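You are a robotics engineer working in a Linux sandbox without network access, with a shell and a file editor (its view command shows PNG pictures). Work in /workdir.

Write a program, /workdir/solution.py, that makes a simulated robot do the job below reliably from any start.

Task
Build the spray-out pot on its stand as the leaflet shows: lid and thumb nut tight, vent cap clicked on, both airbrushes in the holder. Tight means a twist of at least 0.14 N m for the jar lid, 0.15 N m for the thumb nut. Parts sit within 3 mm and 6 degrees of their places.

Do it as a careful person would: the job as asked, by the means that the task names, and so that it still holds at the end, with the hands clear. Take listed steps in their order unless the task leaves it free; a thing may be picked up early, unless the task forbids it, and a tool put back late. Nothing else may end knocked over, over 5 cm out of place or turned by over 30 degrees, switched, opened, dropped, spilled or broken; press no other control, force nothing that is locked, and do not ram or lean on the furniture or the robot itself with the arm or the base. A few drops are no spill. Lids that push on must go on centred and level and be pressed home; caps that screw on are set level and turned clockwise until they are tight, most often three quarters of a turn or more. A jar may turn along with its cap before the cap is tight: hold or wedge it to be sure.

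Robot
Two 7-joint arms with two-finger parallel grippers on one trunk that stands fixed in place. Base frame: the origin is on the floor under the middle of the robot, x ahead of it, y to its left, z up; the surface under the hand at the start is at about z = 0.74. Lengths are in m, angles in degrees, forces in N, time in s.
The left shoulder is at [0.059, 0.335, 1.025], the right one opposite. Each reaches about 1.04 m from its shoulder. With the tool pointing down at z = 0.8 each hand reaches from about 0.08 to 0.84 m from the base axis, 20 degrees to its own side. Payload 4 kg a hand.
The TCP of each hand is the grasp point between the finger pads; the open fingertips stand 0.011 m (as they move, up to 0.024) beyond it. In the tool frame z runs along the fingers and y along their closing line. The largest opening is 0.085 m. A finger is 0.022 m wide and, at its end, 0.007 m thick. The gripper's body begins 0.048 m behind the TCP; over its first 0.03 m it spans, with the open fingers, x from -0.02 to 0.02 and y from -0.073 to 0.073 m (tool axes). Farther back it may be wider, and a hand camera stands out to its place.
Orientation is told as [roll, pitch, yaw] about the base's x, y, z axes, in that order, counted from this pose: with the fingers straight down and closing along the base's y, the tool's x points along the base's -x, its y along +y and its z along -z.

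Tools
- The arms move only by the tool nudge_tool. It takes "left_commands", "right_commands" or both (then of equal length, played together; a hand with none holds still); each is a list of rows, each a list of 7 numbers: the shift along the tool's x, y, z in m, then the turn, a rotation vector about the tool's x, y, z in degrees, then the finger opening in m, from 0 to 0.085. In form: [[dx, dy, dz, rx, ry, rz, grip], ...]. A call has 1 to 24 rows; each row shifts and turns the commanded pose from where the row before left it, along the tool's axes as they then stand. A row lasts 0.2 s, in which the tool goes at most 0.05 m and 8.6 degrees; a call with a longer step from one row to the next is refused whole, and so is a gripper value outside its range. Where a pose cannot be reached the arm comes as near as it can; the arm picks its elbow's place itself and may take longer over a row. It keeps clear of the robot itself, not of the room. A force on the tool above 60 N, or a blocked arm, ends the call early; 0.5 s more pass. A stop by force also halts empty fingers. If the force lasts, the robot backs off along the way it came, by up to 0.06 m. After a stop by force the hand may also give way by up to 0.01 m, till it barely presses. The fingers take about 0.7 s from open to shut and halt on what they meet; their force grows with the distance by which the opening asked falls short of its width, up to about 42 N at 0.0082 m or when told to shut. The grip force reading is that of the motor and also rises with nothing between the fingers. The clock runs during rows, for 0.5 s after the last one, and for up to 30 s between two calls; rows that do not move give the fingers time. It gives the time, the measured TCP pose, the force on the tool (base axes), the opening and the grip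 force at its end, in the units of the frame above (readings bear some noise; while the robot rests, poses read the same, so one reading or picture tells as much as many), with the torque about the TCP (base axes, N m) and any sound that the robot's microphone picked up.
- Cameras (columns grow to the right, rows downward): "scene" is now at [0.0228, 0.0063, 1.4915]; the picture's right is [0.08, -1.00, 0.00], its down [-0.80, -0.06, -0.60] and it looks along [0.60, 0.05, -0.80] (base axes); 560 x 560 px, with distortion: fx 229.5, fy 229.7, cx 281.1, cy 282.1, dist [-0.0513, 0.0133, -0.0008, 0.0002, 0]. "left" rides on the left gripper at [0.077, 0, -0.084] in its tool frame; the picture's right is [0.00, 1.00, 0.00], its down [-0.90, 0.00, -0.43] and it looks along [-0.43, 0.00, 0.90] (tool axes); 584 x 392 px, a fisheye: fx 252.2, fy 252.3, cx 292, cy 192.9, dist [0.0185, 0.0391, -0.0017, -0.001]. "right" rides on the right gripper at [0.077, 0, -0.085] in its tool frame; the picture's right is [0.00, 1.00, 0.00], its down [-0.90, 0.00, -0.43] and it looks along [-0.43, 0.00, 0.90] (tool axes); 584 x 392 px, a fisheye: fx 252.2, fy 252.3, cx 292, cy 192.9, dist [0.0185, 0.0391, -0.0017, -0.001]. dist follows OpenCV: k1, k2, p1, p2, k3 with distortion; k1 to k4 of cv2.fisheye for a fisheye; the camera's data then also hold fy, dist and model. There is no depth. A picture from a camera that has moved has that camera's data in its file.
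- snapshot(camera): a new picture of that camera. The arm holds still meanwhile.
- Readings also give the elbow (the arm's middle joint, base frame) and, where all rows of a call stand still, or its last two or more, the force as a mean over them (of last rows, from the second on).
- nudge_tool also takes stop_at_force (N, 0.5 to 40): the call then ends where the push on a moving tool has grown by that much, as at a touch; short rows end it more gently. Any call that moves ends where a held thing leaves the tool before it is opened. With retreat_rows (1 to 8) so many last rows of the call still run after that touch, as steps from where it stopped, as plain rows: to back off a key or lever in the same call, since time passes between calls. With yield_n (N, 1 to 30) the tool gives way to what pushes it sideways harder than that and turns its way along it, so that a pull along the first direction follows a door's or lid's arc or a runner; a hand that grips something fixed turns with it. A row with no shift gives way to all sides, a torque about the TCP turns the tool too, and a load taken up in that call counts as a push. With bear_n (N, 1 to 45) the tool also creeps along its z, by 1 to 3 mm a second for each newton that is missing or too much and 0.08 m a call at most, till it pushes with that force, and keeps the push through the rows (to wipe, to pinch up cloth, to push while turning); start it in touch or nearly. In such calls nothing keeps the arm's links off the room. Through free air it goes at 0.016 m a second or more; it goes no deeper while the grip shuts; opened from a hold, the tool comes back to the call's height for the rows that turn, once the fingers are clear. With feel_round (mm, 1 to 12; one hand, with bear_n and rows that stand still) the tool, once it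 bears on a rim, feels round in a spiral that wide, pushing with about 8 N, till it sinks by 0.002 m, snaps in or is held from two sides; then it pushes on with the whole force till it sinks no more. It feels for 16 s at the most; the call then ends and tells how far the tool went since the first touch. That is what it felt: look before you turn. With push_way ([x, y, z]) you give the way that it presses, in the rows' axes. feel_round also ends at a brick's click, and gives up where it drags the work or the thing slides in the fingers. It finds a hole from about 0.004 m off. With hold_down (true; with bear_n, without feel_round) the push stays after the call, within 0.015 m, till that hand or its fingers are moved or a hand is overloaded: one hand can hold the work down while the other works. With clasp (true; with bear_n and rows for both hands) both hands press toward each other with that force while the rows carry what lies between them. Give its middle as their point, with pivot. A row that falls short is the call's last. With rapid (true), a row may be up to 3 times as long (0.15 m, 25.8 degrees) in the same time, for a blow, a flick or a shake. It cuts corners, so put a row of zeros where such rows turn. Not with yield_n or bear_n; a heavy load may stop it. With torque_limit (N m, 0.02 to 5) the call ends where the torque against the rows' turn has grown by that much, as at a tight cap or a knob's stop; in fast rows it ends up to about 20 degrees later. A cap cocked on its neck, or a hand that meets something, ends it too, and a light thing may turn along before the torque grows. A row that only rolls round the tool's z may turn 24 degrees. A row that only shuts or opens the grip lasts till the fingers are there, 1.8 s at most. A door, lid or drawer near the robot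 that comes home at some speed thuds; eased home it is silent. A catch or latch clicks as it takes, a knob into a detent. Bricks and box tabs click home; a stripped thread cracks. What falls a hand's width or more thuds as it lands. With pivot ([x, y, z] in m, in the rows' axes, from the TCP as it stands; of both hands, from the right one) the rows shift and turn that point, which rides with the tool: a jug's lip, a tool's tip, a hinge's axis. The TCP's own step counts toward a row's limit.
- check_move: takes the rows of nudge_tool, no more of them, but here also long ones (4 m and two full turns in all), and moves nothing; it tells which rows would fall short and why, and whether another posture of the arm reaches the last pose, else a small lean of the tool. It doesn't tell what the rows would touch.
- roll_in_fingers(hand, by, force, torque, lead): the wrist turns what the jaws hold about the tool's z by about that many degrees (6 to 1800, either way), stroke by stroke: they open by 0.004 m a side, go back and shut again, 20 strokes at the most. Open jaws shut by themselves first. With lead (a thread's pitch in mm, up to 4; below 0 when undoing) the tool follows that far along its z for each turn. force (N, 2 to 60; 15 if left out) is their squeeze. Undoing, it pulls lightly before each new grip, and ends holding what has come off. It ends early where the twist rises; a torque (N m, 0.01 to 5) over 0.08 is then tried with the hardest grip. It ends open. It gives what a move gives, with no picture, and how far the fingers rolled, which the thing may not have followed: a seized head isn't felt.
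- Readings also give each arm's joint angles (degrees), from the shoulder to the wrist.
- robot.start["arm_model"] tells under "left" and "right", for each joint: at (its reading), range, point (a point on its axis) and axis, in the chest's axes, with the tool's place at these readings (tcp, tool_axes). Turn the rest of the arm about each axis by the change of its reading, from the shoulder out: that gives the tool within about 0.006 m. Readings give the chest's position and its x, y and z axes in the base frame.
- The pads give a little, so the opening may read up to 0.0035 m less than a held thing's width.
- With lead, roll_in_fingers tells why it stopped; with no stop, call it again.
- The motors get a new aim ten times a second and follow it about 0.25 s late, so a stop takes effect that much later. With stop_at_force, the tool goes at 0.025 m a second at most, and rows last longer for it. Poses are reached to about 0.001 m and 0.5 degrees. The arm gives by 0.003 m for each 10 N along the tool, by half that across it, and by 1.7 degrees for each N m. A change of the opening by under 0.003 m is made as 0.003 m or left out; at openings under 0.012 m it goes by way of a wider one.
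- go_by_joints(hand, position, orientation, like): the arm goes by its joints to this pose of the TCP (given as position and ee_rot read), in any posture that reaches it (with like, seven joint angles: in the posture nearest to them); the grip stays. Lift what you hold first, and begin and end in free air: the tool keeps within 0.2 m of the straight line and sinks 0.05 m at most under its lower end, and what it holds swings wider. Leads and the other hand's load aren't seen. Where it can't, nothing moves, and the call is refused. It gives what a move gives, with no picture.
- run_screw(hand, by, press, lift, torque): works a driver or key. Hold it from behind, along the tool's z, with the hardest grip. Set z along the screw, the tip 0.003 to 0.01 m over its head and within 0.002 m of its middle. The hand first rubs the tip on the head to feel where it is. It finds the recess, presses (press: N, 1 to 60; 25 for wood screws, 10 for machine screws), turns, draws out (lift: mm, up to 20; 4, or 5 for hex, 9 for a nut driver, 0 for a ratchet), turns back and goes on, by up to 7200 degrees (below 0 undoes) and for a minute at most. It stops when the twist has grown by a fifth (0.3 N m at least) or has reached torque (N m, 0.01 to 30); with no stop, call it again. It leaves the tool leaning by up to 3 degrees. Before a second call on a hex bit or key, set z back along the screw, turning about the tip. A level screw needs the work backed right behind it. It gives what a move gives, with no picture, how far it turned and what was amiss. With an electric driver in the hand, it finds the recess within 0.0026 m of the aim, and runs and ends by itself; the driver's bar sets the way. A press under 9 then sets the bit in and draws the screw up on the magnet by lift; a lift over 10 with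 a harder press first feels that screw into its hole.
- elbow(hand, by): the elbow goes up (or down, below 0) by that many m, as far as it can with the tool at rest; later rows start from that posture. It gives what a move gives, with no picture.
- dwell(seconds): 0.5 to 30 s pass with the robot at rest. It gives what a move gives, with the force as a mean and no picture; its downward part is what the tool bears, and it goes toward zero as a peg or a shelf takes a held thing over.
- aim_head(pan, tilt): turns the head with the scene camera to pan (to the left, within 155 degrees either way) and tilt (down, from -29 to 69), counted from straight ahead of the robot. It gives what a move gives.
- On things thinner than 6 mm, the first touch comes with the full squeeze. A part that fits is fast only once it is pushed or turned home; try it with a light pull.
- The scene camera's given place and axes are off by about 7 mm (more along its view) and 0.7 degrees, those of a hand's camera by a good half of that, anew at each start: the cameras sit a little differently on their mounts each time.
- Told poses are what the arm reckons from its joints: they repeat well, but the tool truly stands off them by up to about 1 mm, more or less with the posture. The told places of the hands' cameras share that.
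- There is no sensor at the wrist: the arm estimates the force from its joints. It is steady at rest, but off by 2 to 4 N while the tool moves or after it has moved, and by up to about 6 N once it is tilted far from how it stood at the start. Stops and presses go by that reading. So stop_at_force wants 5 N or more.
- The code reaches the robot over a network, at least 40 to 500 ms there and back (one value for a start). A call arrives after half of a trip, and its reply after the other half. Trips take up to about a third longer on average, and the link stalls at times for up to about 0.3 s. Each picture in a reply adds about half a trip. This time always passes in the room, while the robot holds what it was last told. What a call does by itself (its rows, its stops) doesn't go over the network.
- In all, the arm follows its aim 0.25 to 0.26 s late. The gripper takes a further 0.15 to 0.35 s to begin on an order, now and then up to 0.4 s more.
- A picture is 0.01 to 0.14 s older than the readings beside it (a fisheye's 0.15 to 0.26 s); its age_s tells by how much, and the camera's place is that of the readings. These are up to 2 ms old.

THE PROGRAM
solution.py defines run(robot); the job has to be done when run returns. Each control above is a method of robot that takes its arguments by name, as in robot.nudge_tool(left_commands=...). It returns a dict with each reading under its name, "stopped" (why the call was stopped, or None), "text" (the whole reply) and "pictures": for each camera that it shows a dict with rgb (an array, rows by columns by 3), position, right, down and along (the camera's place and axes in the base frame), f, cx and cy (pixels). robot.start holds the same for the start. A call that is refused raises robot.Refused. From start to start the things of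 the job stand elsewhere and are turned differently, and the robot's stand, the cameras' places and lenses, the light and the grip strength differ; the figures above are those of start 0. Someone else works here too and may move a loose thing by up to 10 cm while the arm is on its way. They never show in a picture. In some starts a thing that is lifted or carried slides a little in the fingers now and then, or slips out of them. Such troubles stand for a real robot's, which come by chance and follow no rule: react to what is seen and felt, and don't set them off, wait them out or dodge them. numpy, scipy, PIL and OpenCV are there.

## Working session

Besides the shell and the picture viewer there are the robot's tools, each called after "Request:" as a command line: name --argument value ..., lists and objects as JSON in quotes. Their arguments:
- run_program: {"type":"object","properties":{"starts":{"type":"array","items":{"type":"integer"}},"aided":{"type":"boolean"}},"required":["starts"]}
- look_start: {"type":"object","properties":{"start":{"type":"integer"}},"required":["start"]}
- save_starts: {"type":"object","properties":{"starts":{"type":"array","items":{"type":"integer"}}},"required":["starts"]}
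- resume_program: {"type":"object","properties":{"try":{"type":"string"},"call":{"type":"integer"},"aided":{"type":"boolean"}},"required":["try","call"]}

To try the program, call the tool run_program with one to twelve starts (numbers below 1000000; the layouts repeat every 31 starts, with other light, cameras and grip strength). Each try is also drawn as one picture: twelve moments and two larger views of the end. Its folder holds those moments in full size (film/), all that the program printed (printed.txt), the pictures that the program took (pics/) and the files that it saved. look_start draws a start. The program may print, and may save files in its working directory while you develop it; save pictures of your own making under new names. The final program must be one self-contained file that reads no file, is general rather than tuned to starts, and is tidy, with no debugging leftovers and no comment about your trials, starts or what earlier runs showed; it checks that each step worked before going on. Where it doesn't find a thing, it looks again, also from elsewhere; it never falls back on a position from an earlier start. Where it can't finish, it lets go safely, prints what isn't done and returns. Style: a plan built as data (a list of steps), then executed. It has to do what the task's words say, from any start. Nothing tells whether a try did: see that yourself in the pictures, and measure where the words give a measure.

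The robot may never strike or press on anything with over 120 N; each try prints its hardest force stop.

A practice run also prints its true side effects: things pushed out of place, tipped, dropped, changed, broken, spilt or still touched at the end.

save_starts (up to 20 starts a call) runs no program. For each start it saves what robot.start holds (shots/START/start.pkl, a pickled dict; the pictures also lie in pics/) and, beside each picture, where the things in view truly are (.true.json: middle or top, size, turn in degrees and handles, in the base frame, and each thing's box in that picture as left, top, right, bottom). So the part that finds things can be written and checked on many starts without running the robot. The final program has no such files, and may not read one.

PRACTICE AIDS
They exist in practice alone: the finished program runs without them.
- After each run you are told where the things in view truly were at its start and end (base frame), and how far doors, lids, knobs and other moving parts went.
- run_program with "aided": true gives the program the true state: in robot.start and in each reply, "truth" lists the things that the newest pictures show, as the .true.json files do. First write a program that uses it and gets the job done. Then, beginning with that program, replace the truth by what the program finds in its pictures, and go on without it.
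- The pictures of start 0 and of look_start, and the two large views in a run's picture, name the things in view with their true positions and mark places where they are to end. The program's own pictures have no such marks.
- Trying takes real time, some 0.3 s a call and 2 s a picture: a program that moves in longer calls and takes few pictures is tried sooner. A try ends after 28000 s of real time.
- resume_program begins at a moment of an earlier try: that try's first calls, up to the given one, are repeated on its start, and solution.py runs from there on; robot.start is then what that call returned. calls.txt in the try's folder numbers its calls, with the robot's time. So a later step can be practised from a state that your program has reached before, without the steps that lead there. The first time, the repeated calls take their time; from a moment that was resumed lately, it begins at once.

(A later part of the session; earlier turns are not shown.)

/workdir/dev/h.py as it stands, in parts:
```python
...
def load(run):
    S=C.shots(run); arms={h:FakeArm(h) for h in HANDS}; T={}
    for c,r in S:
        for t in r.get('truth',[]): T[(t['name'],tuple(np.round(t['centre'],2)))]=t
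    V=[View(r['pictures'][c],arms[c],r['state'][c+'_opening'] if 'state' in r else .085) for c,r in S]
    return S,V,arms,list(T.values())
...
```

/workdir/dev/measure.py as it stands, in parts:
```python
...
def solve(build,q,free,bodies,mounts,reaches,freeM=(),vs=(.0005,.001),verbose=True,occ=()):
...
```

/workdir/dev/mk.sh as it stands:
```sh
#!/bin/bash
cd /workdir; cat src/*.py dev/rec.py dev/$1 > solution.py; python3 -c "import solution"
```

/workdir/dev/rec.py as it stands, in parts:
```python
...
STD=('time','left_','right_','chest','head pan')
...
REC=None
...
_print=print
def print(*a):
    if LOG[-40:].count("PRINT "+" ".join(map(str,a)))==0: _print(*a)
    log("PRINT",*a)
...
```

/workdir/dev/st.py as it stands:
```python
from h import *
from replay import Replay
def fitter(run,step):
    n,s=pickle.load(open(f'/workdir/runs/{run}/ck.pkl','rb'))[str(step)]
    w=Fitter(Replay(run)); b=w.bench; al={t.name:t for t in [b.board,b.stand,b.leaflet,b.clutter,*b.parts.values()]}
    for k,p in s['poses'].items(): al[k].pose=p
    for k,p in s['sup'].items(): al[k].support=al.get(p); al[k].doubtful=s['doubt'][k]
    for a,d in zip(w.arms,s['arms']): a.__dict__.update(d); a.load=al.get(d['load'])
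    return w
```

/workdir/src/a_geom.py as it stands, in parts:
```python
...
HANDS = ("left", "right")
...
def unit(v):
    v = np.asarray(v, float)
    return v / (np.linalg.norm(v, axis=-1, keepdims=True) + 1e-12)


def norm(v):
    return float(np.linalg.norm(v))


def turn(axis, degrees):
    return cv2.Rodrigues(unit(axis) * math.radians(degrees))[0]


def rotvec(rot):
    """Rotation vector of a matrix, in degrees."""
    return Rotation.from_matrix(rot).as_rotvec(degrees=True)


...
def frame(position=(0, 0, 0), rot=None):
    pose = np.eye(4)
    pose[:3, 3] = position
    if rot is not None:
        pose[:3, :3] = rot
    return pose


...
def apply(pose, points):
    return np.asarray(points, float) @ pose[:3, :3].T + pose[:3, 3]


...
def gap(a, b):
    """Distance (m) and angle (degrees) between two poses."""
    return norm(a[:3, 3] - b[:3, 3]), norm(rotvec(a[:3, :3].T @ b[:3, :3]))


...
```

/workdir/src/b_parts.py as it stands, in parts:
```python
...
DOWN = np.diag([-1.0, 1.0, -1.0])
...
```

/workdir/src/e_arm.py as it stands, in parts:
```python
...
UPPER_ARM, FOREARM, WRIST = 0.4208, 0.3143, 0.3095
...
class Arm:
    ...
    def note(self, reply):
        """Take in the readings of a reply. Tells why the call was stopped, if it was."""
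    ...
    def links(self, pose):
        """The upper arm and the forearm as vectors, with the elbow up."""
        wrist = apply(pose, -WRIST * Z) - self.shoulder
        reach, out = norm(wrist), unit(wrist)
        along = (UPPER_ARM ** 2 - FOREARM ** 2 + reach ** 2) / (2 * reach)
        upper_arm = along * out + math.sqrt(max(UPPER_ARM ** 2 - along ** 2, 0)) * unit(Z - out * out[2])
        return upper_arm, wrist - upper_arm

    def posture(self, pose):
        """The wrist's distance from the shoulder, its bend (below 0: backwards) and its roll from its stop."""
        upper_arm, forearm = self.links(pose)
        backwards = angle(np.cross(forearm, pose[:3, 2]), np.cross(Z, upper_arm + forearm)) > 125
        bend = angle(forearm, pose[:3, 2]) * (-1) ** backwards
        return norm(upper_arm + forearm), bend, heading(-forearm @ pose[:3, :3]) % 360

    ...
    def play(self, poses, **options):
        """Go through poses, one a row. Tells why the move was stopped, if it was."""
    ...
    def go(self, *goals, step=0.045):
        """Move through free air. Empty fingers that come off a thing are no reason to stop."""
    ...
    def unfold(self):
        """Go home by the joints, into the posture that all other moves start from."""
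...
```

```bash
cd /workdir/dev; cat h.py replay.py; python3 - <<'E'
import pickle,numpy as np
c=pickle.load(open('/workdir/runs/025_start4/calls.pkl','rb'))
m=c[0][2]['arm_model']
import pprint; pprint.pprint(m,width=200,compact=True)
print(c[0][2].keys())
E
```

```text
import os; os.environ['OMP_NUM_THREADS']='1'; os.environ['OPENBLAS_NUM_THREADS']='1'
import glob, time, sys, pickle
import cam as C
for _f in sorted(glob.glob('/workdir/src/*.py')): exec(compile(open(_f).read(),_f,'exec'))
np.set_printoptions(precision=4,suppress=True,linewidth=170)
class FakeArm:
    def __init__(s,name): s.name=name; s.mount=np.eye(4); s.gain=np.ones(3)
def load(run):
    S=C.shots(run); arms={h:FakeArm(h) for h in HANDS}; T={}
    for c,r in S:
        for t in r.get('truth',[]): T[(t['name'],tuple(np.round(t['centre'],2)))]=t
    V=[View(r['pictures'][c],arms[c],r['state'][c+'_opening'] if 'state' in r else .085) for c,r in S]
    return S,V,arms,list(T.values())
def draw(view,things,others=(),scale=2,box=None,pads=False):
    im=cv2.resize(np.clip(view.image,0,255).astype(np.uint8),None,fx=scale,fy=scale,interpolation=cv2.INTER_CUBIC)
    trs=[Trace(t,view,[o for o in list(others)+list(things) if o is not t]) for t in things]
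    if pads: trs.append(Trace(Thing('pads',pad_marks(view.opening),view.tool),view,None))
    for tr in trs:
        if not len(tr.points): continue
        _,px,_,ac=tr.place()
        for p,a,o in zip((px+.5)*scale-.5,ac,tr.outline):
            cv2.circle(im,(int(p[0]*16),int(p[1]*16)),10,(0,255,0) if o else (255,0,255),-1,cv2.LINE_AA,4)
    return im
def crop(view,thing,others=(),size=300,extra=(),margin=1.25):
    px=view.project(thing.corners); c=(px.min(0)+px.max(0))/2; w=max(np.ptp(px,axis=0).max()*margin,30); sc=size/w
    M=np.array([[sc,0,size/2-c[0]*sc],[0,sc,size/2-c[1]*sc]])
    im=cv2.warpAffine(np.clip(view.image,0,255).astype(np.uint8),M,(size,size),flags=cv2.INTER_CUBIC)
    for t in [thing,*extra]:
        tr=Trace(t,view,[o for o in others if o is not t])
        if len(tr.points):
            _,px,_,ac=tr.place()
            for p,o in zip(px*sc+M[:,2],tr.outline): cv2.circle(im,(int(p[0]*16),int(p[1]*16)),12,(0,255,0) if o else (255,0,255),-1,cv2.LINE_AA,4)
    return im
from replay import unpack
TN={'post':'square post','lid':'jar lid','filter':'vent filter','first airbrush':'red-handled airbrush','second airbrush':'red-handled airbrush','stand':'pot stand'}
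def cases(run,pred=lambda c:True):
    f=f'/workdir/runs/{run}/cases.pkl'
    if not os.path.exists(f): f=f'/tmp/rp/{run}/cases.pkl'
    calls=pickle.load(open(f'/workdir/runs/{run}/calls.pkl','rb')); memo={}
    for c in pickle.load(open(f,'rb')):
        if not pred(c): continue
        b=Bench()
        for t in [b.board,b.stand,b.leaflet,b.clutter,*b.parts.values()]: t.pose=c['poses'].get(t.name)
        V=[]
        for d in c['views']:
            if d['n'] not in memo:
                a=FakeArm(d['arm']); a.mount=d['mount']; v=View(unpack(calls[d['n']][2])['pictures'][d['arm']],a,d['opening'],[Thing('hand',hand_shape(k),p) for p,k in d['others']])
                v.slip=d['slip']; v.gain=a.gain=d['gain']; v.image=(v.image*v.gain).astype(np.float32); v.n=d['n']; v.truth=calls[d['n']][2].get('truth',[]); memo[d['n']]=v
            V.append(memo[d['n']])
        yield c,b,b.parts[c['part']],V
import os; os.environ['OMP_NUM_THREADS']='1'; os.environ['OPENBLAS_NUM_THREADS']='1'
import sys,pickle,cv2,numpy as np
def unpack(r):
    r=dict(r)
    if r.get('pictures'): r['pictures']={c:{**p,'rgb':cv2.imdecode(np.frombuffer(p['rgb'],np.uint8),1)} for c,p in r['pictures'].items()}
    return r
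class Replay:
    class Refused(Exception): pass
    def __init__(s,run): s.c=pickle.load(open(f'/workdir/runs/{run}/calls.pkl','rb')); s.i=0; s.start=unpack(s.c[0][2])
    def __getattr__(s,name):
        def call(**kw):
            s.i+=1
            if s.i>=len(s.c) or s.c[s.i][0]!=name: raise RuntimeError(f'replay diverged at {s.i}')
            if isinstance(s.c[s.i][2],str): raise s.Refused(s.c[s.i][2])
            return unpack(s.c[s.i][2])
        return call
if __name__=='__main__':
    sys.path.insert(0,'/workdir'); import solution
    d='/tmp/rp/'+sys.argv[1]; os.makedirs(d,exist_ok=True); os.chdir(d); solution.run(Replay(sys.argv[1]))
{'left': {'at': [-14.04, 32.87, -51.81, 83.46, 26.04, 76.24, 140.55],
          'axis': [[0.0, 0.0, -1.0], [-0.2427, 0.9701, 0.0], [0.5265, 0.1317, 0.8399], [0.4903, 0.76, -0.4265], [0.75, -0.6173, -0.2377], [0.6354, 0.7721, -0.0001], [0.0, -0.0002, -1.0]],
          'point': [[0.06, 0.33, -0.1284], [0.0587, 0.3352, 0.0], [0.1679, 0.3691, 0.1767], [0.2756, 0.392, 0.3561], [0.4288, 0.2585, 0.3093], [0.5081, 0.1929, 0.2841], [0.508, 0.1928, 0.1167]],
          'range': [[-175.0, 175.0], [-126.0, 126.0], [-175.0, 175.0], [2.0, 145.0], [-175.0, 175.0], [-117.0, 117.0], [-175.0, 175.0]],
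          'slides': [False, False, False, False, False, False, False],
          'tcp': [0.508, 0.1927, -0.0254],
          'tool_axes': [[-1.0, 0.0001, 0.0], [0.0001, 1.0, -0.0002], [0.0, -0.0002, -1.0]]},
 'right': {'at': [-17.67, 30.33, -55.89, 78.07, 24.7, 84.36, 143.07],
           'axis': [[0.0, 0.0, 1.0], [0.3036, 0.9528, 0.0], [-0.4812, 0.1533, -0.8631], [-0.5106, 0.7513, 0.4182], [-0.7966, -0.5964, 0.0987], [-0.5991, 0.8007, 0.0026], [0.002, -0.0018, 1.0]],
           'point': [[0.06, -0.33, -0.1284], [0.0584, -0.3351, 0.0], [0.1577, -0.3735, 0.1816], [0.2557, -0.4009, 0.3658], [0.4184, -0.2718, 0.3479], [0.5027, -0.2085, 0.3375],
                     [0.5023, -0.2081, 0.17]],
           'range': [[-175.0, 175.0], [-126.0, 126.0], [-175.0, 175.0], [2.0, 145.0], [-175.0, 175.0], [-117.0, 117.0], [-175.0, 175.0]],
           'slides': [False, False, False, False, False, False, False],
           'tcp': [0.502, -0.2078, 0.028],
           'tool_axes': [[-1.0, 0.0021, 0.002], [0.0021, 1.0, 0.0018], [-0.002, 0.0018, -1.0]]}}
dict_keys(['stopped', 'text', 'time', 'left_position', 'left_ee_rot', 'left_wrist_force', 'left_torque', 'left_opening', 'left_grip_force', 'left_joint angles', 'left_elbow', 'right_position', 'right_ee_rot', 'right_wrist_force', 'right_torque', 'right_opening', 'right_grip_force', 'right_joint angles', 'right_elbow', 'chest position', 'chest axes', 'head pan, tilt', 'truth', 'pictures', 'arm_model'])
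```

```bash
cd /workdir/dev; cat > k1.py <<'E'
import pickle,numpy as np,glob,os
D=[]
for d in sorted(glob.glob('/workdir/runs/025_*'))+sorted(glob.glob('/workdir/runs/023_*')):
    c=pickle.load(open(d+'/calls.pkl','rb'))
    for i,(n,kw,r) in enumerate(c):
        if not isinstance(r,dict) or 'left_position' not in r: continue
        for h in ('left','right'):
            if h+'_commands' in kw or kw.get('hand')==h or i==0:
                D.append(dict(run=os.path.basename(d),i=i,name=n,h=h,rows=kw.get(h+'_commands'),opts={k:v for k,v in kw.items() if 'commands' not in k},pos=r[h+'_position'],rot=r[h+'_ee_rot'],J=r[h+'_joint angles'],elbow=r[h+'_elbow'],stopped=r['stopped'],chest=(r['chest position'],r['chest axes']),model=c[0][2]['arm_model'][h]))
pickle.dump(D,open('joints.pkl','wb')); print(len(D))
E
time python3 k1.py
```

```text
4572
real	0m1.052s
user	0m0.851s
sys	0m0.280s
```

```bash
cd /workdir/dev; cat > k2.py <<'E'
from h import *
D=pickle.load(open('joints.pkl','rb'))
def pose(d): return frame(d['pos'],Rotation.from_euler('xyz',d['rot'],degrees=True).as_matrix()@DOWN)
def swivel(d):
    side=1 if d['h']=='left' else -1
    sh=apply(frame(d['chest'][0],np.array(d['chest'][1]).T),(0.059,0.335*side,0))
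    w=apply(pose(d),-WRIST*Z)-sh; out=unit(w); up=unit(Z-out*out[2]); e=np.array(d['elbow'])-sh
    return math.degrees(math.atan2(side*e@np.cross(up,out),e@up))
if __name__=='__main__':
  for run in sorted({d['run'] for d in D}):
    for h in HANDS:
        L=[d for d in D if d['run']==run and d['h']==h][1:]
        s=np.array([swivel(d) for d in L]); z=np.array([d['elbow'][2] for d in L]); J=np.array([d['J'] for d in L])
        print(run,h[0],len(L),'swivel',np.percentile(s,[0,10,50,90,100]).round(),'zmin',z.min().round(2),'j6min',J[:,5].min(),'j4max',J[:,3].max())
E
python3 k2.py
```

```text
023_start0 l 21 swivel [-14.  -1.   3.  14.  19.] zmin 1.21 j6min 43.9 j4max 90.9
023_start0 r 12 swivel [-15.  -7.   2.  15.  17.] zmin 1.21 j6min 43.7 j4max 107.9
023_start1 l 120 swivel [-25. -16.   9.  27.  28.] zmin 1.15 j6min 32.0 j4max 120.9
023_start1 r 131 swivel [-21. -13.   5.  27.  37.] zmin 1.15 j6min 17.9 j4max 116.8
023_start11 l 98 swivel [-83. -42. -19.   4.  21.] zmin 1.02 j6min 29.6 j4max 128.6
023_start11 r 72 swivel [-20. -13.  10.  27.  48.] zmin 1.18 j6min 2.8 j4max 117.8
023_start16 l 126 swivel [-17.  -4.  12.  27.  32.] zmin 1.21 j6min 23.9 j4max 130.1
023_start16 r 151 swivel [-56. -28.   0.  30.  87.] zmin 0.94 j6min -78.7 j4max 126.4
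023_start2 l 174 swivel [-21. -12.  -2.  24.  74.] zmin 1.12 j6min -33.6 j4max 127.0
023_start2 r 98 swivel [-38. -29. -13.  15.  33.] zmin 1.1 j6min -50.9 j4max 132.8
023_start20 l 160 swivel [-22. -12.   3.  14.  69.] zmin 1.15 j6min -33.2 j4max 129.7
023_start20 r 117 swivel [-44. -16.   1.  29.  64.] zmin 1.07 j6min -30.5 j4max 123.9
023_start22 l 45 swivel [-14. -11.  -4.   2.  16.] zmin 1.2 j6min 41.3 j4max 97.1
023_start22 r 17 swivel [-15.   1.  12.  29.  37.] zmin 1.22 j6min 15.3 j4max 102.1
023_start6 l 205 swivel [-20. -13.   2.  26.  49.] zmin 1.14 j6min 22.3 j4max 124.0
023_start6 r 69 swivel [-18.   0.  21.  42.  67.] zmin 1.12 j6min -31.7 j4max 133.0
025_start0 l 146 swivel [-34. -30.   1.  21.  76.] zmin 0.97 j6min -33.5 j4max 129.6
025_start0 r 120 swivel [-19. -14.   2.  17.  43.] zmin 1.16 j6min 5.4 j4max 108.3
025_start10 l 49 swivel [-78. -77.  -2.  17.  56.] zmin 1.07 j6min 33.6 j4max 111.6
025_start10 r 12 swivel [-18.  -2.   3.  15.  16.] zmin 1.24 j6min 41.0 j4max 96.4
025_start11 l 103 swivel [-83. -52. -13.   9.  28.] zmin 1.02 j6min 25.2 j4max 123.4
025_start11 r 67 swivel [-20. -14.   9.  14.  44.] zmin 1.24 j6min 2.6 j4max 114.2
025_start12 l 86 swivel [-47.   3.  23.  32.  56.] zmin 1.07 j6min 6.9 j4max 113.1
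025_start12 r 132 swivel [-20. -14.  10.  18.  30.] zmin 1.15 j6min 39.3 j4max 117.1
025_start13 l 89 swivel [-14.  -5.  22.  43.  92.] zmin 0.9 j6min 5.7 j4max 104.1
025_start13 r 167 swivel [-39. -31. -11.  10.  17.] zmin 1.14 j6min 34.4 j4max 118.9
025_start22 l 187 swivel [-40. -22.   0.  19.  47.] zmin 1.13 j6min -0.5 j4max 130.5
025_start22 r 86 swivel [-33. -32.   5.  30. 102.] zmin 1.09 j6min -16.6 j4max 118.8
025_start3 l 182 swivel [-21. -17.   4.  26.  27.] zmin 1.17 j6min 15.7 j4max 119.2
025_start3 r 87 swivel [-15.   7.  14.  40.  61.] zmin 1.13 j6min 27.7 j4max 123.2
025_start4 l 161 swivel [-26. -12.   1.  21.  70.] zmin 1.09 j6min -29.3 j4max 131.0
025_start4 r 64 swivel [-15.  -1.  14.  43. 107.] zmin 0.84 j6min -10.8 j4max 123.7
025_start5 l 85 swivel [-59. -17.  17.  39.  80.] zmin 0.95 j6min 13.9 j4max 116.1
025_start5 r 182 swivel [-20. -11.   6.  17.  43.] zmin 1.16 j6min 19.5 j4max 117.7
025_start7 l 158 swivel [-32. -18.  -5.  14.  38.] zmin 1.17 j6min 24.2 j4max 115.2
025_start7 r 128 swivel [-37. -17.  -5.  11.  49.] zmin 1.11 j6min -55.8 j4max 136.7
025_start8 l 149 swivel [-38.  -8.   3.  21.  80.] zmin 0.95 j6min -34.7 j4max 129.7
025_start8 r 165 swivel [-83. -15.   7.  40.  65.] zmin 1.02 j6min -32.0 j4max 120.8
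025_start9 l 103 swivel [-64. -21.   3.  31.  64.] zmin 0.96 j6min 8.8 j4max 112.2
025_start9 r 208 swivel [-33. -23.  -1.  23.  64.] zmin 1.09 j6min -26.1 j4max 134.2
```

```bash
cd /workdir/dev; cat > k3.py <<'E'
from k2 import *
class Kin:
    def __init__(s,m,chest):
        s.at=np.array(m['at']); s.axes=unit(np.array(m['axis'])); s.pts=np.array(m['point']); s.chest=frame(chest[0],Rotation.from_matrix(np.array(chest[1]).T).as_matrix())
        s.tool=frame(m['tcp'],Rotation.from_matrix(np.array(m['tool_axes']).T).as_matrix()); s.range=np.array(m['range'])
    def fk(s,q):
        T=s.chest; A=[];P=[]
        for a,p,d in zip(s.axes,s.pts,q-s.at):
            A.append(T[:3,:3]@a); P.append(apply(T,p)); R=turn(a,d); T=T@frame(p-R@p,R)
        T=T@s.tool; A=np.array(A);P=np.array(P)
        return T,np.vstack([np.cross(A,T[:3,3]-P).T,A.T]),P
    def ik(s,q,goal,w=1.0,lam=1e-4,W=np.ones(7)):
        q=np.array(q,float)
        for _ in range(30):
            T,J,_p=s.fk(q); e=np.r_[(goal-T)[:3,3],w*np.radians(rotvec(goal[:3,:3]@T[:3,:3].T))]; J=J*np.r_[1,1,1,w,w,w][:,None]
            if norm(e)<2e-4: break
            dq=W*(J.T@np.linalg.solve((J*W)@J.T+lam*np.eye(6),e)); dq*=min(1,0.3/np.abs(dq).max())
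            q=np.clip(q+np.degrees(dq),*s.range.T)
        return q
def pairs():
    last={}
    for d in D:
        k=(d['run'],d['h'])
        if k in last and d['rows'] and not d['opts'] and not d['stopped'] and len(d['rows'])>3: yield last[k],d
        last[k]=d
def sim(a,d,**k):
    K=Kin(d['model'],d['chest']); q=np.array(a['J']); T=K.fk(q)[0]
    for r in d['rows']:
        for _ in range(1):
            T=T@frame(r[:3],Rotation.from_rotvec(r[3:6],degrees=True).as_matrix()); q=K.ik(q,T,**k)
    return q
if __name__=='__main__':
    P=list(pairs()); print(len(P)); E=[]
    for a,d in P[::5]:
        q=sim(a,d); e=np.abs(q-d['J']).max(); E.append(e)
    E=np.array(E); print(np.percentile(E,[10,25,50,75,90,95,99]).round(1))
    for (a,d),e in list(zip(P[::5],E))[:200]:
        if e>8: print(d['run'],d['i'],d['h'][0],len(d['rows']),np.round(a['J']),np.round(d['J']),np.round(sim(a,d)),round(swivel(a)),round(swivel(d)))
E
time python3 k3.py
```

```text
1613
[ 0.2  0.5  0.8  1.4  7.2 24.8 62.4]
025_start0 199 l 17 [-49.  94. -60. 102. -43.  22. 148.] [ 44.  54.  43.  62. -34.  76. -25.] [ 37.  50.  25.  62. -20.  72. -32.] 70 -34
025_start0 269 r 13 [40. 49.  9. 58. -7. 64. -2.] [-38.  18. -20.  88.   7.  74. 127.] [-24.  17.  -1.  89.   0.  74. 133.] -6 8
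025_start0 490 r 13 [ 10.  57.  -7.  39. -10.  93. -12.] [-50.  22. -38.  88.  14.  76. 121.] [-43.  19. -27.  88.   9.  74. 125.] 8 17
025_start10 41 r 14 [ 42.  40.  28.  83. -18.  57. -12.] [-34.  18. -14.  89.   4.  74. 130.] [-14.  17.  12.  89.  -4.  74. 137.] -18 6
025_start11 223 r 18 [ 42.  53.  12.  54. -10.  74. -73.] [-61.  27. -58.  87.  23.  78. 112.] [-34.  18. -14.  88.   5.  74. 129.] -8 28
025_start11 286 r 6 [-27.  53. -58. 114.   5.   3.  86.] [  3.  56. -12.  46.  10.  79.  77.] [ -1.  57. -22.  46.  18.  80.  74.] 44 12
025_start12 25 l 14 [ 46.  43.  26.  76. -17.  60. -19.] [-43.  20. -26.  88.   9.  75. 125.] [-15.  17.  11.  90.  -3.  74. 137.] -17 11
025_start13 115 l 20 [ 29.  56.  17.  46. -25.  84. -65.] [-45. 107. -74. 102.  11.   9. 101.] [-44. 102. -69. 102. -29.  10. 138.] -13 90
025_start3 190 r 18 [  62.   73.  -11.   88.  108.   84. -158.] [-67.  34. -73.  87.  33.  83. 103.] [-43.  19. -27.  88.   9.  74. 125.] 13 41
025_start3 277 r 14 [ 26.  44. -16.  70.  21.  59. -47.] [-65.  31. -67.  87.  29.  81. 106.] [-58.  25. -51.  88.  19.  77. 115.] 13 36
025_start3 493 l 9 [15. 37. -5. 74. -6. 64. 27.] [-48.  21. -34.  88.  12.  75. 123.] [-33.  18. -12.  89.   4.  74. 130.] 4 14
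025_start4 41 r 14 [ 35.  45.  22.  72. -16.  62. -13.] [-37.  18. -18.  89.   6.  74. 128.] [-20.  17.   5.  89.  -1.  74. 135.] -15 7
025_start4 116 r 24 [-10.  60. -37.  80. -30.  41. 104.] [  41.   40.  -19.  124.  108.   60. -121.] [  51.   38.   -5.  124.  108.   52. -125.] 32 13
025_start4 278 l 11 [ -16.   37.  -20.  131. -116.   33.  157.] [-17.  17.   9.  90.  -3.  74. 136.] [-26.  17.  -3.  89.   1.  74. 133.] 13 -3
025_start5 25 l 14 [ 46.  42.  26.  78. -18.  59. -18.] [-42.  19. -26.  88.   8.  75. 126.] [-15.  17.  11.  90.  -4.  74. 137.] -17 11
025_start5 197 r 18 [ 37.  45.  13.  70. -10.  66. -63.] [-45.  20. -30.  88.  10.  75. 124.] [-34.  18. -13.  89.   4.  74. 130.] -8 12
025_start7 41 r 14 [ 46.  42.  26.  77. -17.  60. -18.] [-43.  19. -26.  88.   9.  74. 125.] [-15.  17.  11.  89.  -3.  74. 137.] -17 11
025_start7 123 r 17 [-23.  17.   1.  89.  -0.  74. 134.] [ 89.  74.  24.  94. -83. -55.  10.] [114. 104.  78.  95. -16.  11. -92.] 0 -24
025_start7 207 l 12 [ -2.  44. -37.  82.  28.  64. 100.] [ 69.  42.  20. 112.  38.  27.  -1.] [ 52.  41.  -5. 112.  60.  39. -21.] 26 -12
025_start8 469 l 11 [-32.  18. -11.  89.   3.  74. 130.] [-40.  56. -76. 123. -66. -18. 109.] [ -25.   35.  -43.  124. -114.   15.  147.] 4 57
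025_start9 25 l 14 [ 45.  43.  28.  76. -19.  61. -16.] [-39.  19. -22.  88.   7.  74. 126.] [-14.  17.  13.  89.  -4.  74. 138.] -19 9
025_start9 106 r 11 [-18.  17.   8.  89.  -3.  74. 136.] [  -1.   35.   -3.  134. -117.   43.  154.] [ -11.   36.  -16.  133. -121.   36.  160.] -2 3
025_start9 236 r 11 [-41.  19. -24.  88.   8.  74. 126.] [-44.  66. -74. 133. -45. -26.  98.] [-45.  71. -79. 133. -52. -31. 106.] 10 63
real	0m3.150s
user	0m3.093s
sys	0m0.056s
```

```bash
cd /workdir/dev; cat > x10.py <<'E'
@experiment
def run(w):
    def sw(a,r):
        wr=apply(a.pose,-WRIST*Z)-a.shoulder; out=unit(wr); up=unit(Z-out*out[2]); e=np.array(r[a.name+'_elbow'])-a.shoulder
        return round(math.degrees(math.atan2(a.side*e@np.cross(up,out),e@up)))
    def show(a,tag):
        r=REC.calls[-1][2]; _print(tag,'t',r['time'],np.round(r[a.name+'_joint angles']),np.round(r[a.name+'_elbow'],3),'swivel',sw(a,r),'model',np.round(a.posture(a.pose),2),'gap',np.round(gap(a.pose,a.aim),4),r[a.name+'_wrist_force'],[l for l in r['text'].split('\n') if not l.startswith(STD)])
    for a in w.arms: a.unfold()
    a=w.arms[0]
    def P(p,r): return frame(p,Rotation.from_euler('xyz',r,degrees=True).as_matrix()@DOWN)
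    for goal in (P((0.56,0.15,0.95),(0,80,110)),P((0.5,0.25,0.95),(16,48,145)),P((0.7,0.1,0.92),(0,0,-60))):
        way=a.way(a.aim,goal); n=len(way)
        for part in (way[:n//2],way[n//2:]):
            a.play(part); show(a,'moved')
            top=a.shoulder[2]+a.links(a.pose)[0][2]
            try: a.note(REC.elbow(hand=a.name,by=round(float(top-REC.calls[-1][2][a.name+'_elbow'][2]),3))); show(a,'  elbow')
            except REC.Refused as e: _print('refused',e)
        try: a.note(REC.elbow(hand=a.name,by=0.3)); show(a,'  elbow .3')
        except REC.Refused as e: _print('refused',e)
        a.go(a.home); show(a,'home'); a.unfold(); show(a,'unfold')
E
bash mk.sh x10.py
```

```text
(no output)
```

Request:
run_program --starts '[0]' --aided true

```text
start 0: the program ran to its end; ended at 46 s after 24 calls; force stops 0; side effects: none; picture: runs/026_start0/film.png
truly, at the start (base frame, m): jar middle [0.637, 0.273, 0.78], turned 82.0 degrees; splash guard middle [0.834, 0.265, 0.759], turned -85.0 degrees; vent filter middle [0.512, 0.254, 0.752], turned -117.0 degrees; square post middle [0.758, -0.25, 0.8], turned -90.0 degrees; holder bar middle [0.703, 0.063, 0.754], turned -84.0 degrees; red-handled airbrush middle [0.616, -0.174, 0.78], turned -90.0 degrees; red-handled airbrush middle [0.616, -0.244, 0.78], turned -90.0 degrees; jar lid middle [0.596, 0.175, 0.763], turned -90.0 degrees; vent cap middle [0.784, -0.071, 0.756], turned -28.0 degrees; thumb nut middle [0.762, 0.187, 0.753], turned 17.0 degrees; pot stand middle [0.613, 0.0, 0.765], turned -90.0 degrees; pot board middle [0.658, 0.0, 0.751], turned -90.0 degrees; pad box middle [0.573, 0.505, 0.754], turned -2.0 degrees; ink middle [0.538, -0.495, 0.777], turned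 -90.0 degrees; polish tin middle [0.563, 0.585, 0.753], turned -90.0 degrees
truly, at the end (base frame, m): jar middle [0.637, 0.273, 0.78], turned 82.0 degrees; splash guard middle [0.834, 0.265, 0.759], turned -85.0 degrees; vent filter middle [0.512, 0.254, 0.752], turned -117.0 degrees; square post middle [0.758, -0.25, 0.8], turned -90.0 degrees; holder bar middle [0.703, 0.063, 0.754], turned -84.0 degrees; red-handled airbrush middle [0.616, -0.174, 0.78], turned -90.0 degrees; red-handled airbrush middle [0.616, -0.244, 0.78], turned -90.0 degrees; jar lid middle [0.596, 0.175, 0.763], turned -90.0 degrees; vent cap middle [0.784, -0.071, 0.756], turned -28.0 degrees; thumb nut middle [0.762, 0.187, 0.753], turned 17.0 degrees; ink middle [0.538, -0.495, 0.777], turned -90.0 degrees; thinner middle [0.543, -0.565, 0.777], turned -90.0 degrees; pad box middle [0.573, 0.505, 0.754], turned -2.0 degrees; fixative middle [0.608, -0.53, 0.777], turned -90.0 degrees; polish tin middle [0.563, 0.585, 0.753], turned -90.0 degrees; folded white t-shirt middle [0.403, -0.71, 0.771], turned -89.0 degrees
truly, parts that move: brown carton right wall turns from 90 (shut) to 0 (open) degrees: 2 at the start, 2 to 2 on the way, 2 at the end
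 0.46 59.32 64.57] gap [0.001  0.3027] [-0.3, -0.3, 0.2] ["left joints allow a turn about the tool's z of: [60.0, -330.0]"]
  elbow t 18.8 [-26.  15.  -2. 104. -26.  60. 116.] [0.153 0.382 1.432] swivel 1 model [ 0.46 59.48 64.42] gap [0.0014 0.3744] [-0.1, 0.0, 0.3] []
moved t 20.7 [-30.  23. -12. 125. -73.  46. 122.] [0.199 0.417 1.412] swivel 5 model [ 0.35 49.92 56.3 ] gap [0.0009 0.1695] [-0.6, -0.2, -0.4] ["left joints allow a turn about the tool's z of: [190.0, -300.0]"]
  elbow t 21.6 [-30.  23. -12. 125. -73.  46. 122.] [0.199 0.417 1.412] swivel 5 model [ 0.35 50.07 56.17] gap [0.0009 0.1919] [-0.4, -0.3, -0.3] []
  elbow .3 t 22.5 [-30.  23. -12. 125. -73.  46. 122.] [0.199 0.417 1.412] swivel 5 model [ 0.35 49.96 56.11] gap [0.0009 0.2446] [-0.4, -0.3, -0.3] ['left hand out of reach, approached as far as the arm can: row 1']
home t 26.0 [-26.  17.  -3.  89.   1.  74. 133.] [0.169 0.389 1.427] swivel 2 model [ 0.53 73.7  47.37] gap [0.0005 0.16  ] [0.1, -0.3, 0.5] ["left joints allow a turn about the tool's z of: [50.0, -360.0]"]
unfold t 27.6 [-26.  17.  -3.  89.   1.  74. 133.] [0.169 0.389 1.427] swivel 2 model [ 0.53 73.84 47.36] gap [0. 0.] [0.0, -0.2, 0.0] []
moved t 31.0 [13. 31. 16. 78. -9. 72. -1.] [0.276 0.286 1.383] swivel -9 model [  0.58  71.6  188.84] gap [0.0009 0.1385] [-0.9, 0.7, 0.2] ["left joints allow a turn about the tool's z of: [230.0, -210.0]"]
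  elbow t 31.9 [13. 31. 16. 78. -9. 72. -1.] [0.276 0.286 1.383] swivel -9 model [  0.58  71.5  188.54] gap [0.0006 0.3335] [-1.2, 0.6, 1.1] []
moved t 35.3 [  28.   62.   36.   31.  -32.   93. -130.] [0.392 0.161 1.22 ] swivel -31 model [  0.71  91.04 320.21] gap [0.0009 0.1789] [-0.2, 1.4, -0.6] ["left joints allow a turn about the tool's z of: [320.0, -50.0]"]
  elbow t 36.3 [  28.   62.   36.   31.  -32.   92. -130.] [0.392 0.161 1.22 ] swivel -31 model [  0.71  90.67 320.09] gap [0.0007 0.1414] [0.0, 1.0, -0.4] []
  elbow .3 t 37.7 [  28.   61.   34.   31.  -29.   92. -131.] [0.392 0.164 1.223] swivel -29 model [  0.71  90.42 320.06] gap [0.0008 0.1342] [0.0, 0.6, -0.1] ['left hand out of reach, approached as far as the arm can: row 1']
home t 44.7 [-30.  18.  -9.  89.   3.  74. 131.] [0.166 0.399 1.426] swivel 4 model [ 0.53 74.01 47.08] gap [0.0004 0.1386] [0.9, -0.4, 0.2] ["left joints allow a turn about the tool's z of: [50.0, -360.0]"]
unfold t 45.8 [-25.  17.  -2.  89.   1.  74. 133.] [0.171 0.387 1.427] swivel 1 model [ 0.53 73.96 47.42] gap [0. 0.] [0.2, -0.6, 0.7] []
```

```bash
cd /workdir; head -9 runs/026_start0/printed.txt | cut -c1-250
```

```text
moved t 6.9 [-33.  22.  -9. 101. -37.  65. 134.] [0.189 0.42  1.415] swivel 4 model [ 0.47 66.74 43.42] gap [0.0009 0.1703] [-1.1, -0.2, 0.1] ["left joints allow a turn about the tool's z of: [140.0, -330.0]"]
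  elbow t 7.8 [-33.  22.  -9. 101. -37.  65. 134.] [0.19  0.42  1.415] swivel 4 model [ 0.47 66.71 43.19] gap [0.0009 0.198 ] [-0.6, -0.3, 0.1] []
moved t 9.6 [-32.  52. -25. 113. -84.  61. 161.] [0.337 0.513 1.284] swivel 21 model [ 0.41 78.83 18.13] gap [0.0011 0.3318] [0.5, -0.3, -0.1] ["left joints allow a turn about the tool's z of: [10.0, -330.0]"]
  elbow t 11.0 [-23.  49. -11. 114. -88.  71. 162.] [0.351 0.458 1.3  ] swivel 9 model [ 0.41 78.9  17.85] gap [0.0019 0.2069] [0.8, -0.1, -0.7] []
  elbow .3 t 12.0 [-23.  49. -11. 114. -88.  71. 162.] [0.352 0.458 1.3  ] swivel 9 model [ 0.41 78.91 17.85] gap [0.0018 0.2282] [0.8, 0.0, -0.5] ['left hand out of reach, approached as far as the arm can: row 1']
home t 14.8 [-14.  17.  13.  89.  -4.  74. 138.] [0.179 0.366 1.427] swivel -4 model [ 0.53 73.88 46.8 ] gap [0.0005 0.2399] [0.1, 0.1, -1.3] ["left joints allow a turn about the tool's z of: [40.0, -360.0]"]
unfold t 16.2 [-24.  17.  -1.  89.   0.  74. 134.] [0.17  0.386 1.427] swivel 1 model [ 0.53 73.88 46.92] gap [0. 0.] [0.1, 0.7, -1.5] []
moved t 17.9 [-26.  14.  -2. 104. -25.  59. 116.] [0.152 0.381 1.432] swivel 1 model [ 0.46 59.32 64.57] gap [0.001  0.3027] [-0.3, -0.3, 0.2] ["left joints allow a turn about the tool's z of: [60.0, -330.0]"]
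  elbow t 18.8 [-26.  15.  -2. 104. -26.  60. 116.] [0.153 0.382 1.432] swivel 1 model [ 0.46 59.48 64.42] gap [0.0014 0.3744] [-0.1, 0.0, 0.3] []
```

```bash
cd /workdir/dev; cat t18.py; ls ../shots | wc -l; ls ../shots/3; cat ../shots/3/pics/*scene*.true.json | head -c 1500; for r in 025_start12 025_start4 025_start22 025_start10; do echo == $r; grep -e PRINT ../runs/$r/log.txt | uniq -c | cut -c1-200; done
```

```text
from st import *
from multiprocessing import Pool
SEATS={s.arguments[0].part:(k,s.arguments[0]) for k,s in reversed(list(enumerate(PLAN))) if s.arguments}
def job(a):
    name,seed=a; rng=np.random.default_rng(seed); k,seat=SEATS[name]
    run=['023_start1','023_start2','023_start6','023_start16','023_start20'][seed%5]
    w=fitter(run,k); b=w.bench; p=b.parts[name]
    rests=list(p.rests)+(tipped(Y,180) if name in('vent cap','thumb nut') else [])
    if abs(rests[0][2,2]-1)<.01: rests=rests[1:]
    rest=rests[seed%len(rests)]
    while True:
        place=apply(b.board.pose,(rng.uniform(-.16,.19),rng.uniform(-.35,.35),0))
        p.pose=b.settled(p.shape,turn(Z,rng.uniform(0,360))@rest@turn(Z,rng.uniform(0,360)*(name=='lid')),place)
        if clearance([p],b.obstacles(p))>float(os.environ.get('GAP',0.012)): break
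    if not p.period: p.pose=p.pose@frame(rot=turn(Z,heading(-Z@p.pose[:3,:3])))
    first=p.pose; seq=[round(angle(p.pose[:3,2],Z))]; t0=time.process_time()
    def pick(part,move): part.pose=move.target; seq.append(round(angle(part.pose[:3,2],Z)))
    def search(part):
        part.doubtful=False
        if not p.period: p.pose=p.pose@frame(rot=turn(Z,heading(-Z@p.pose[:3,:3])))
    def check(arm,seat):
        if p.shape is not BRUSH or gap(p.pose,w.target(seat))[1]<4: p.support=b.stand
    w.pick=pick; w.search=search; w.check=check; w.travel=w.release=w.insert=lambda *a:None
    for arm in w.arms: arm.touch=lambda *a:None
    try: w.put(seat); ok=True
    except Trouble: ok=False
    return name,ok,seq,np.round(apply(inverse(b.board.pose),first[:3,3])[:2],2),round(heading(first[:3,2 if p.shape is not BRUSH else 0])),round(time.process_time()-t0)
names=[n for n in SEATS if any(a in n for a in sys.argv[2].split(','))]
P=Pool(2)
for n in names:
    R=P.map(job,[(n,s) for s in range(int(sys.argv[1]))],1)
    print(n,'ok',sum(r[1] for r in R),'/',len(R),'stages',np.bincount([len(r[2])-1 for r in R if r[1]]),'maxtime',max(r[5] for r in R))
    print('   ',' ; '.join(f'{r[2]} {r[3]} {r[4]}' for r in R if not r[1]),flush=True)
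34
pics
start.pkl
{"time_s": 0.0, "things": [{"name": "jar", "centre": [0.728, 0.356, 0.78], "size": [0.055, 0.055, 0.068], "yaw": -111.0, "tilt": 0, "foot_top_z": [0.746, 0.814], "box": [220, 277, 233, 295]}, {"name": "splash guard", "centre": [0.554, 0.326, 0.765], "size": [0.049, 0.049, 0.038], "yaw": 165.0, "tilt": 0, "foot_top_z": [0.746, 0.784], "box": [215, 313, 227, 325]}, {"name": "vent filter", "centre": [0.529, 0.041, 0.754], "size": [0.022, 0.021, 0.016], "yaw": 85.0, "tilt": 0, "foot_top_z": [0.746, 0.762], "box": [287, 330, 293, 337]}, {"name": "square post", "centre": [0.758, -0.2, 0.8], "size": [0.014, 0.014, 0.108], "yaw": -90.0, "tilt": 0, "foot_top_z": [0.746, 0.853]}, {"name": "holder bar", "centre": [0.728, 0.08, 0.754], "size": [0.103, 0.023, 0.016], "yaw": -90.0, "tilt": 0, "foot_top_z": [0.746, 0.762], "box": [274, 291, 297, 299]}, {"name": "red-handled airbrush", "centre": [0.616, -0.124, 0.78], "size": [0.024, 0.144, 0.066], "yaw": -90.0, "tilt": 6, "foot_top_z": [0.739, 0.821], "box": [330, 301, 337, 332]}, {"name": "red-handled airbrush", "centre": [0.485, -0.126, 0.749], "size": [0.024, 0.144, 0.066], "yaw": -22.0, "tilt": 82, "foot_top_z": [0.731, 0.767], "box": [316, 337, 350, 360]}, {"name": "jar lid", "centre": [0.531, 0.221, 0.763], "size": [0.058, 0.063, 0.035], "yaw": -116.0, "tilt": 0, "foot_top_z": [0.746, 0.781], "box": [238, 319, 252, 335]}, {"name": "vent cap", "centre": [0.696, 0.187, 0.756], "size": [0.036, 0.036, 0.02], "yaw": -111.0, "tilt": 0, "foo== 025_start12
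      1 PRINT set the filter into the lid: the filter is no longer where it was
      1 PRINT set the first airbrush into the holder: the first airbrush has slid in the fingers
      7 PRINT set the first airbrush into the holder: the first airbrush cannot be taken to a better place
      1 PRINT FAILED set the first airbrush into the holder
      8 PRINT take the hands away: the first airbrush cannot be taken to a better place
      1 PRINT FAILED take the hands away
      1 PRINT NOT DONE
== 025_start4
      1 PRINT set the second airbrush into the holder: the right arm was stopped: stopped in row 19 (right hand): the arm was blocked (upper arm on something outside); the commanded pose is now the me
      7 PRINT set the second airbrush into the holder: the second airbrush cannot be taken to a better place
      1 PRINT FAILED set the second airbrush into the holder
      8 PRINT take the hands away: the second airbrush cannot be taken to a better place
      1 PRINT FAILED take the hands away
      1 PRINT NOT DONE
== 025_start22
      8 PRINT set the second airbrush into the holder: the right hand has no clear way
      1 PRINT FAILED set the second airbrush into the holder
      1 PRINT ^^^^^^^^^^
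== 025_start10
      8 PRINT hang the splash guard into the jar: there is no view of the splash guard
      1 PRINT FAILED hang the splash guard into the jar
      1 PRINT NOT DONE
```

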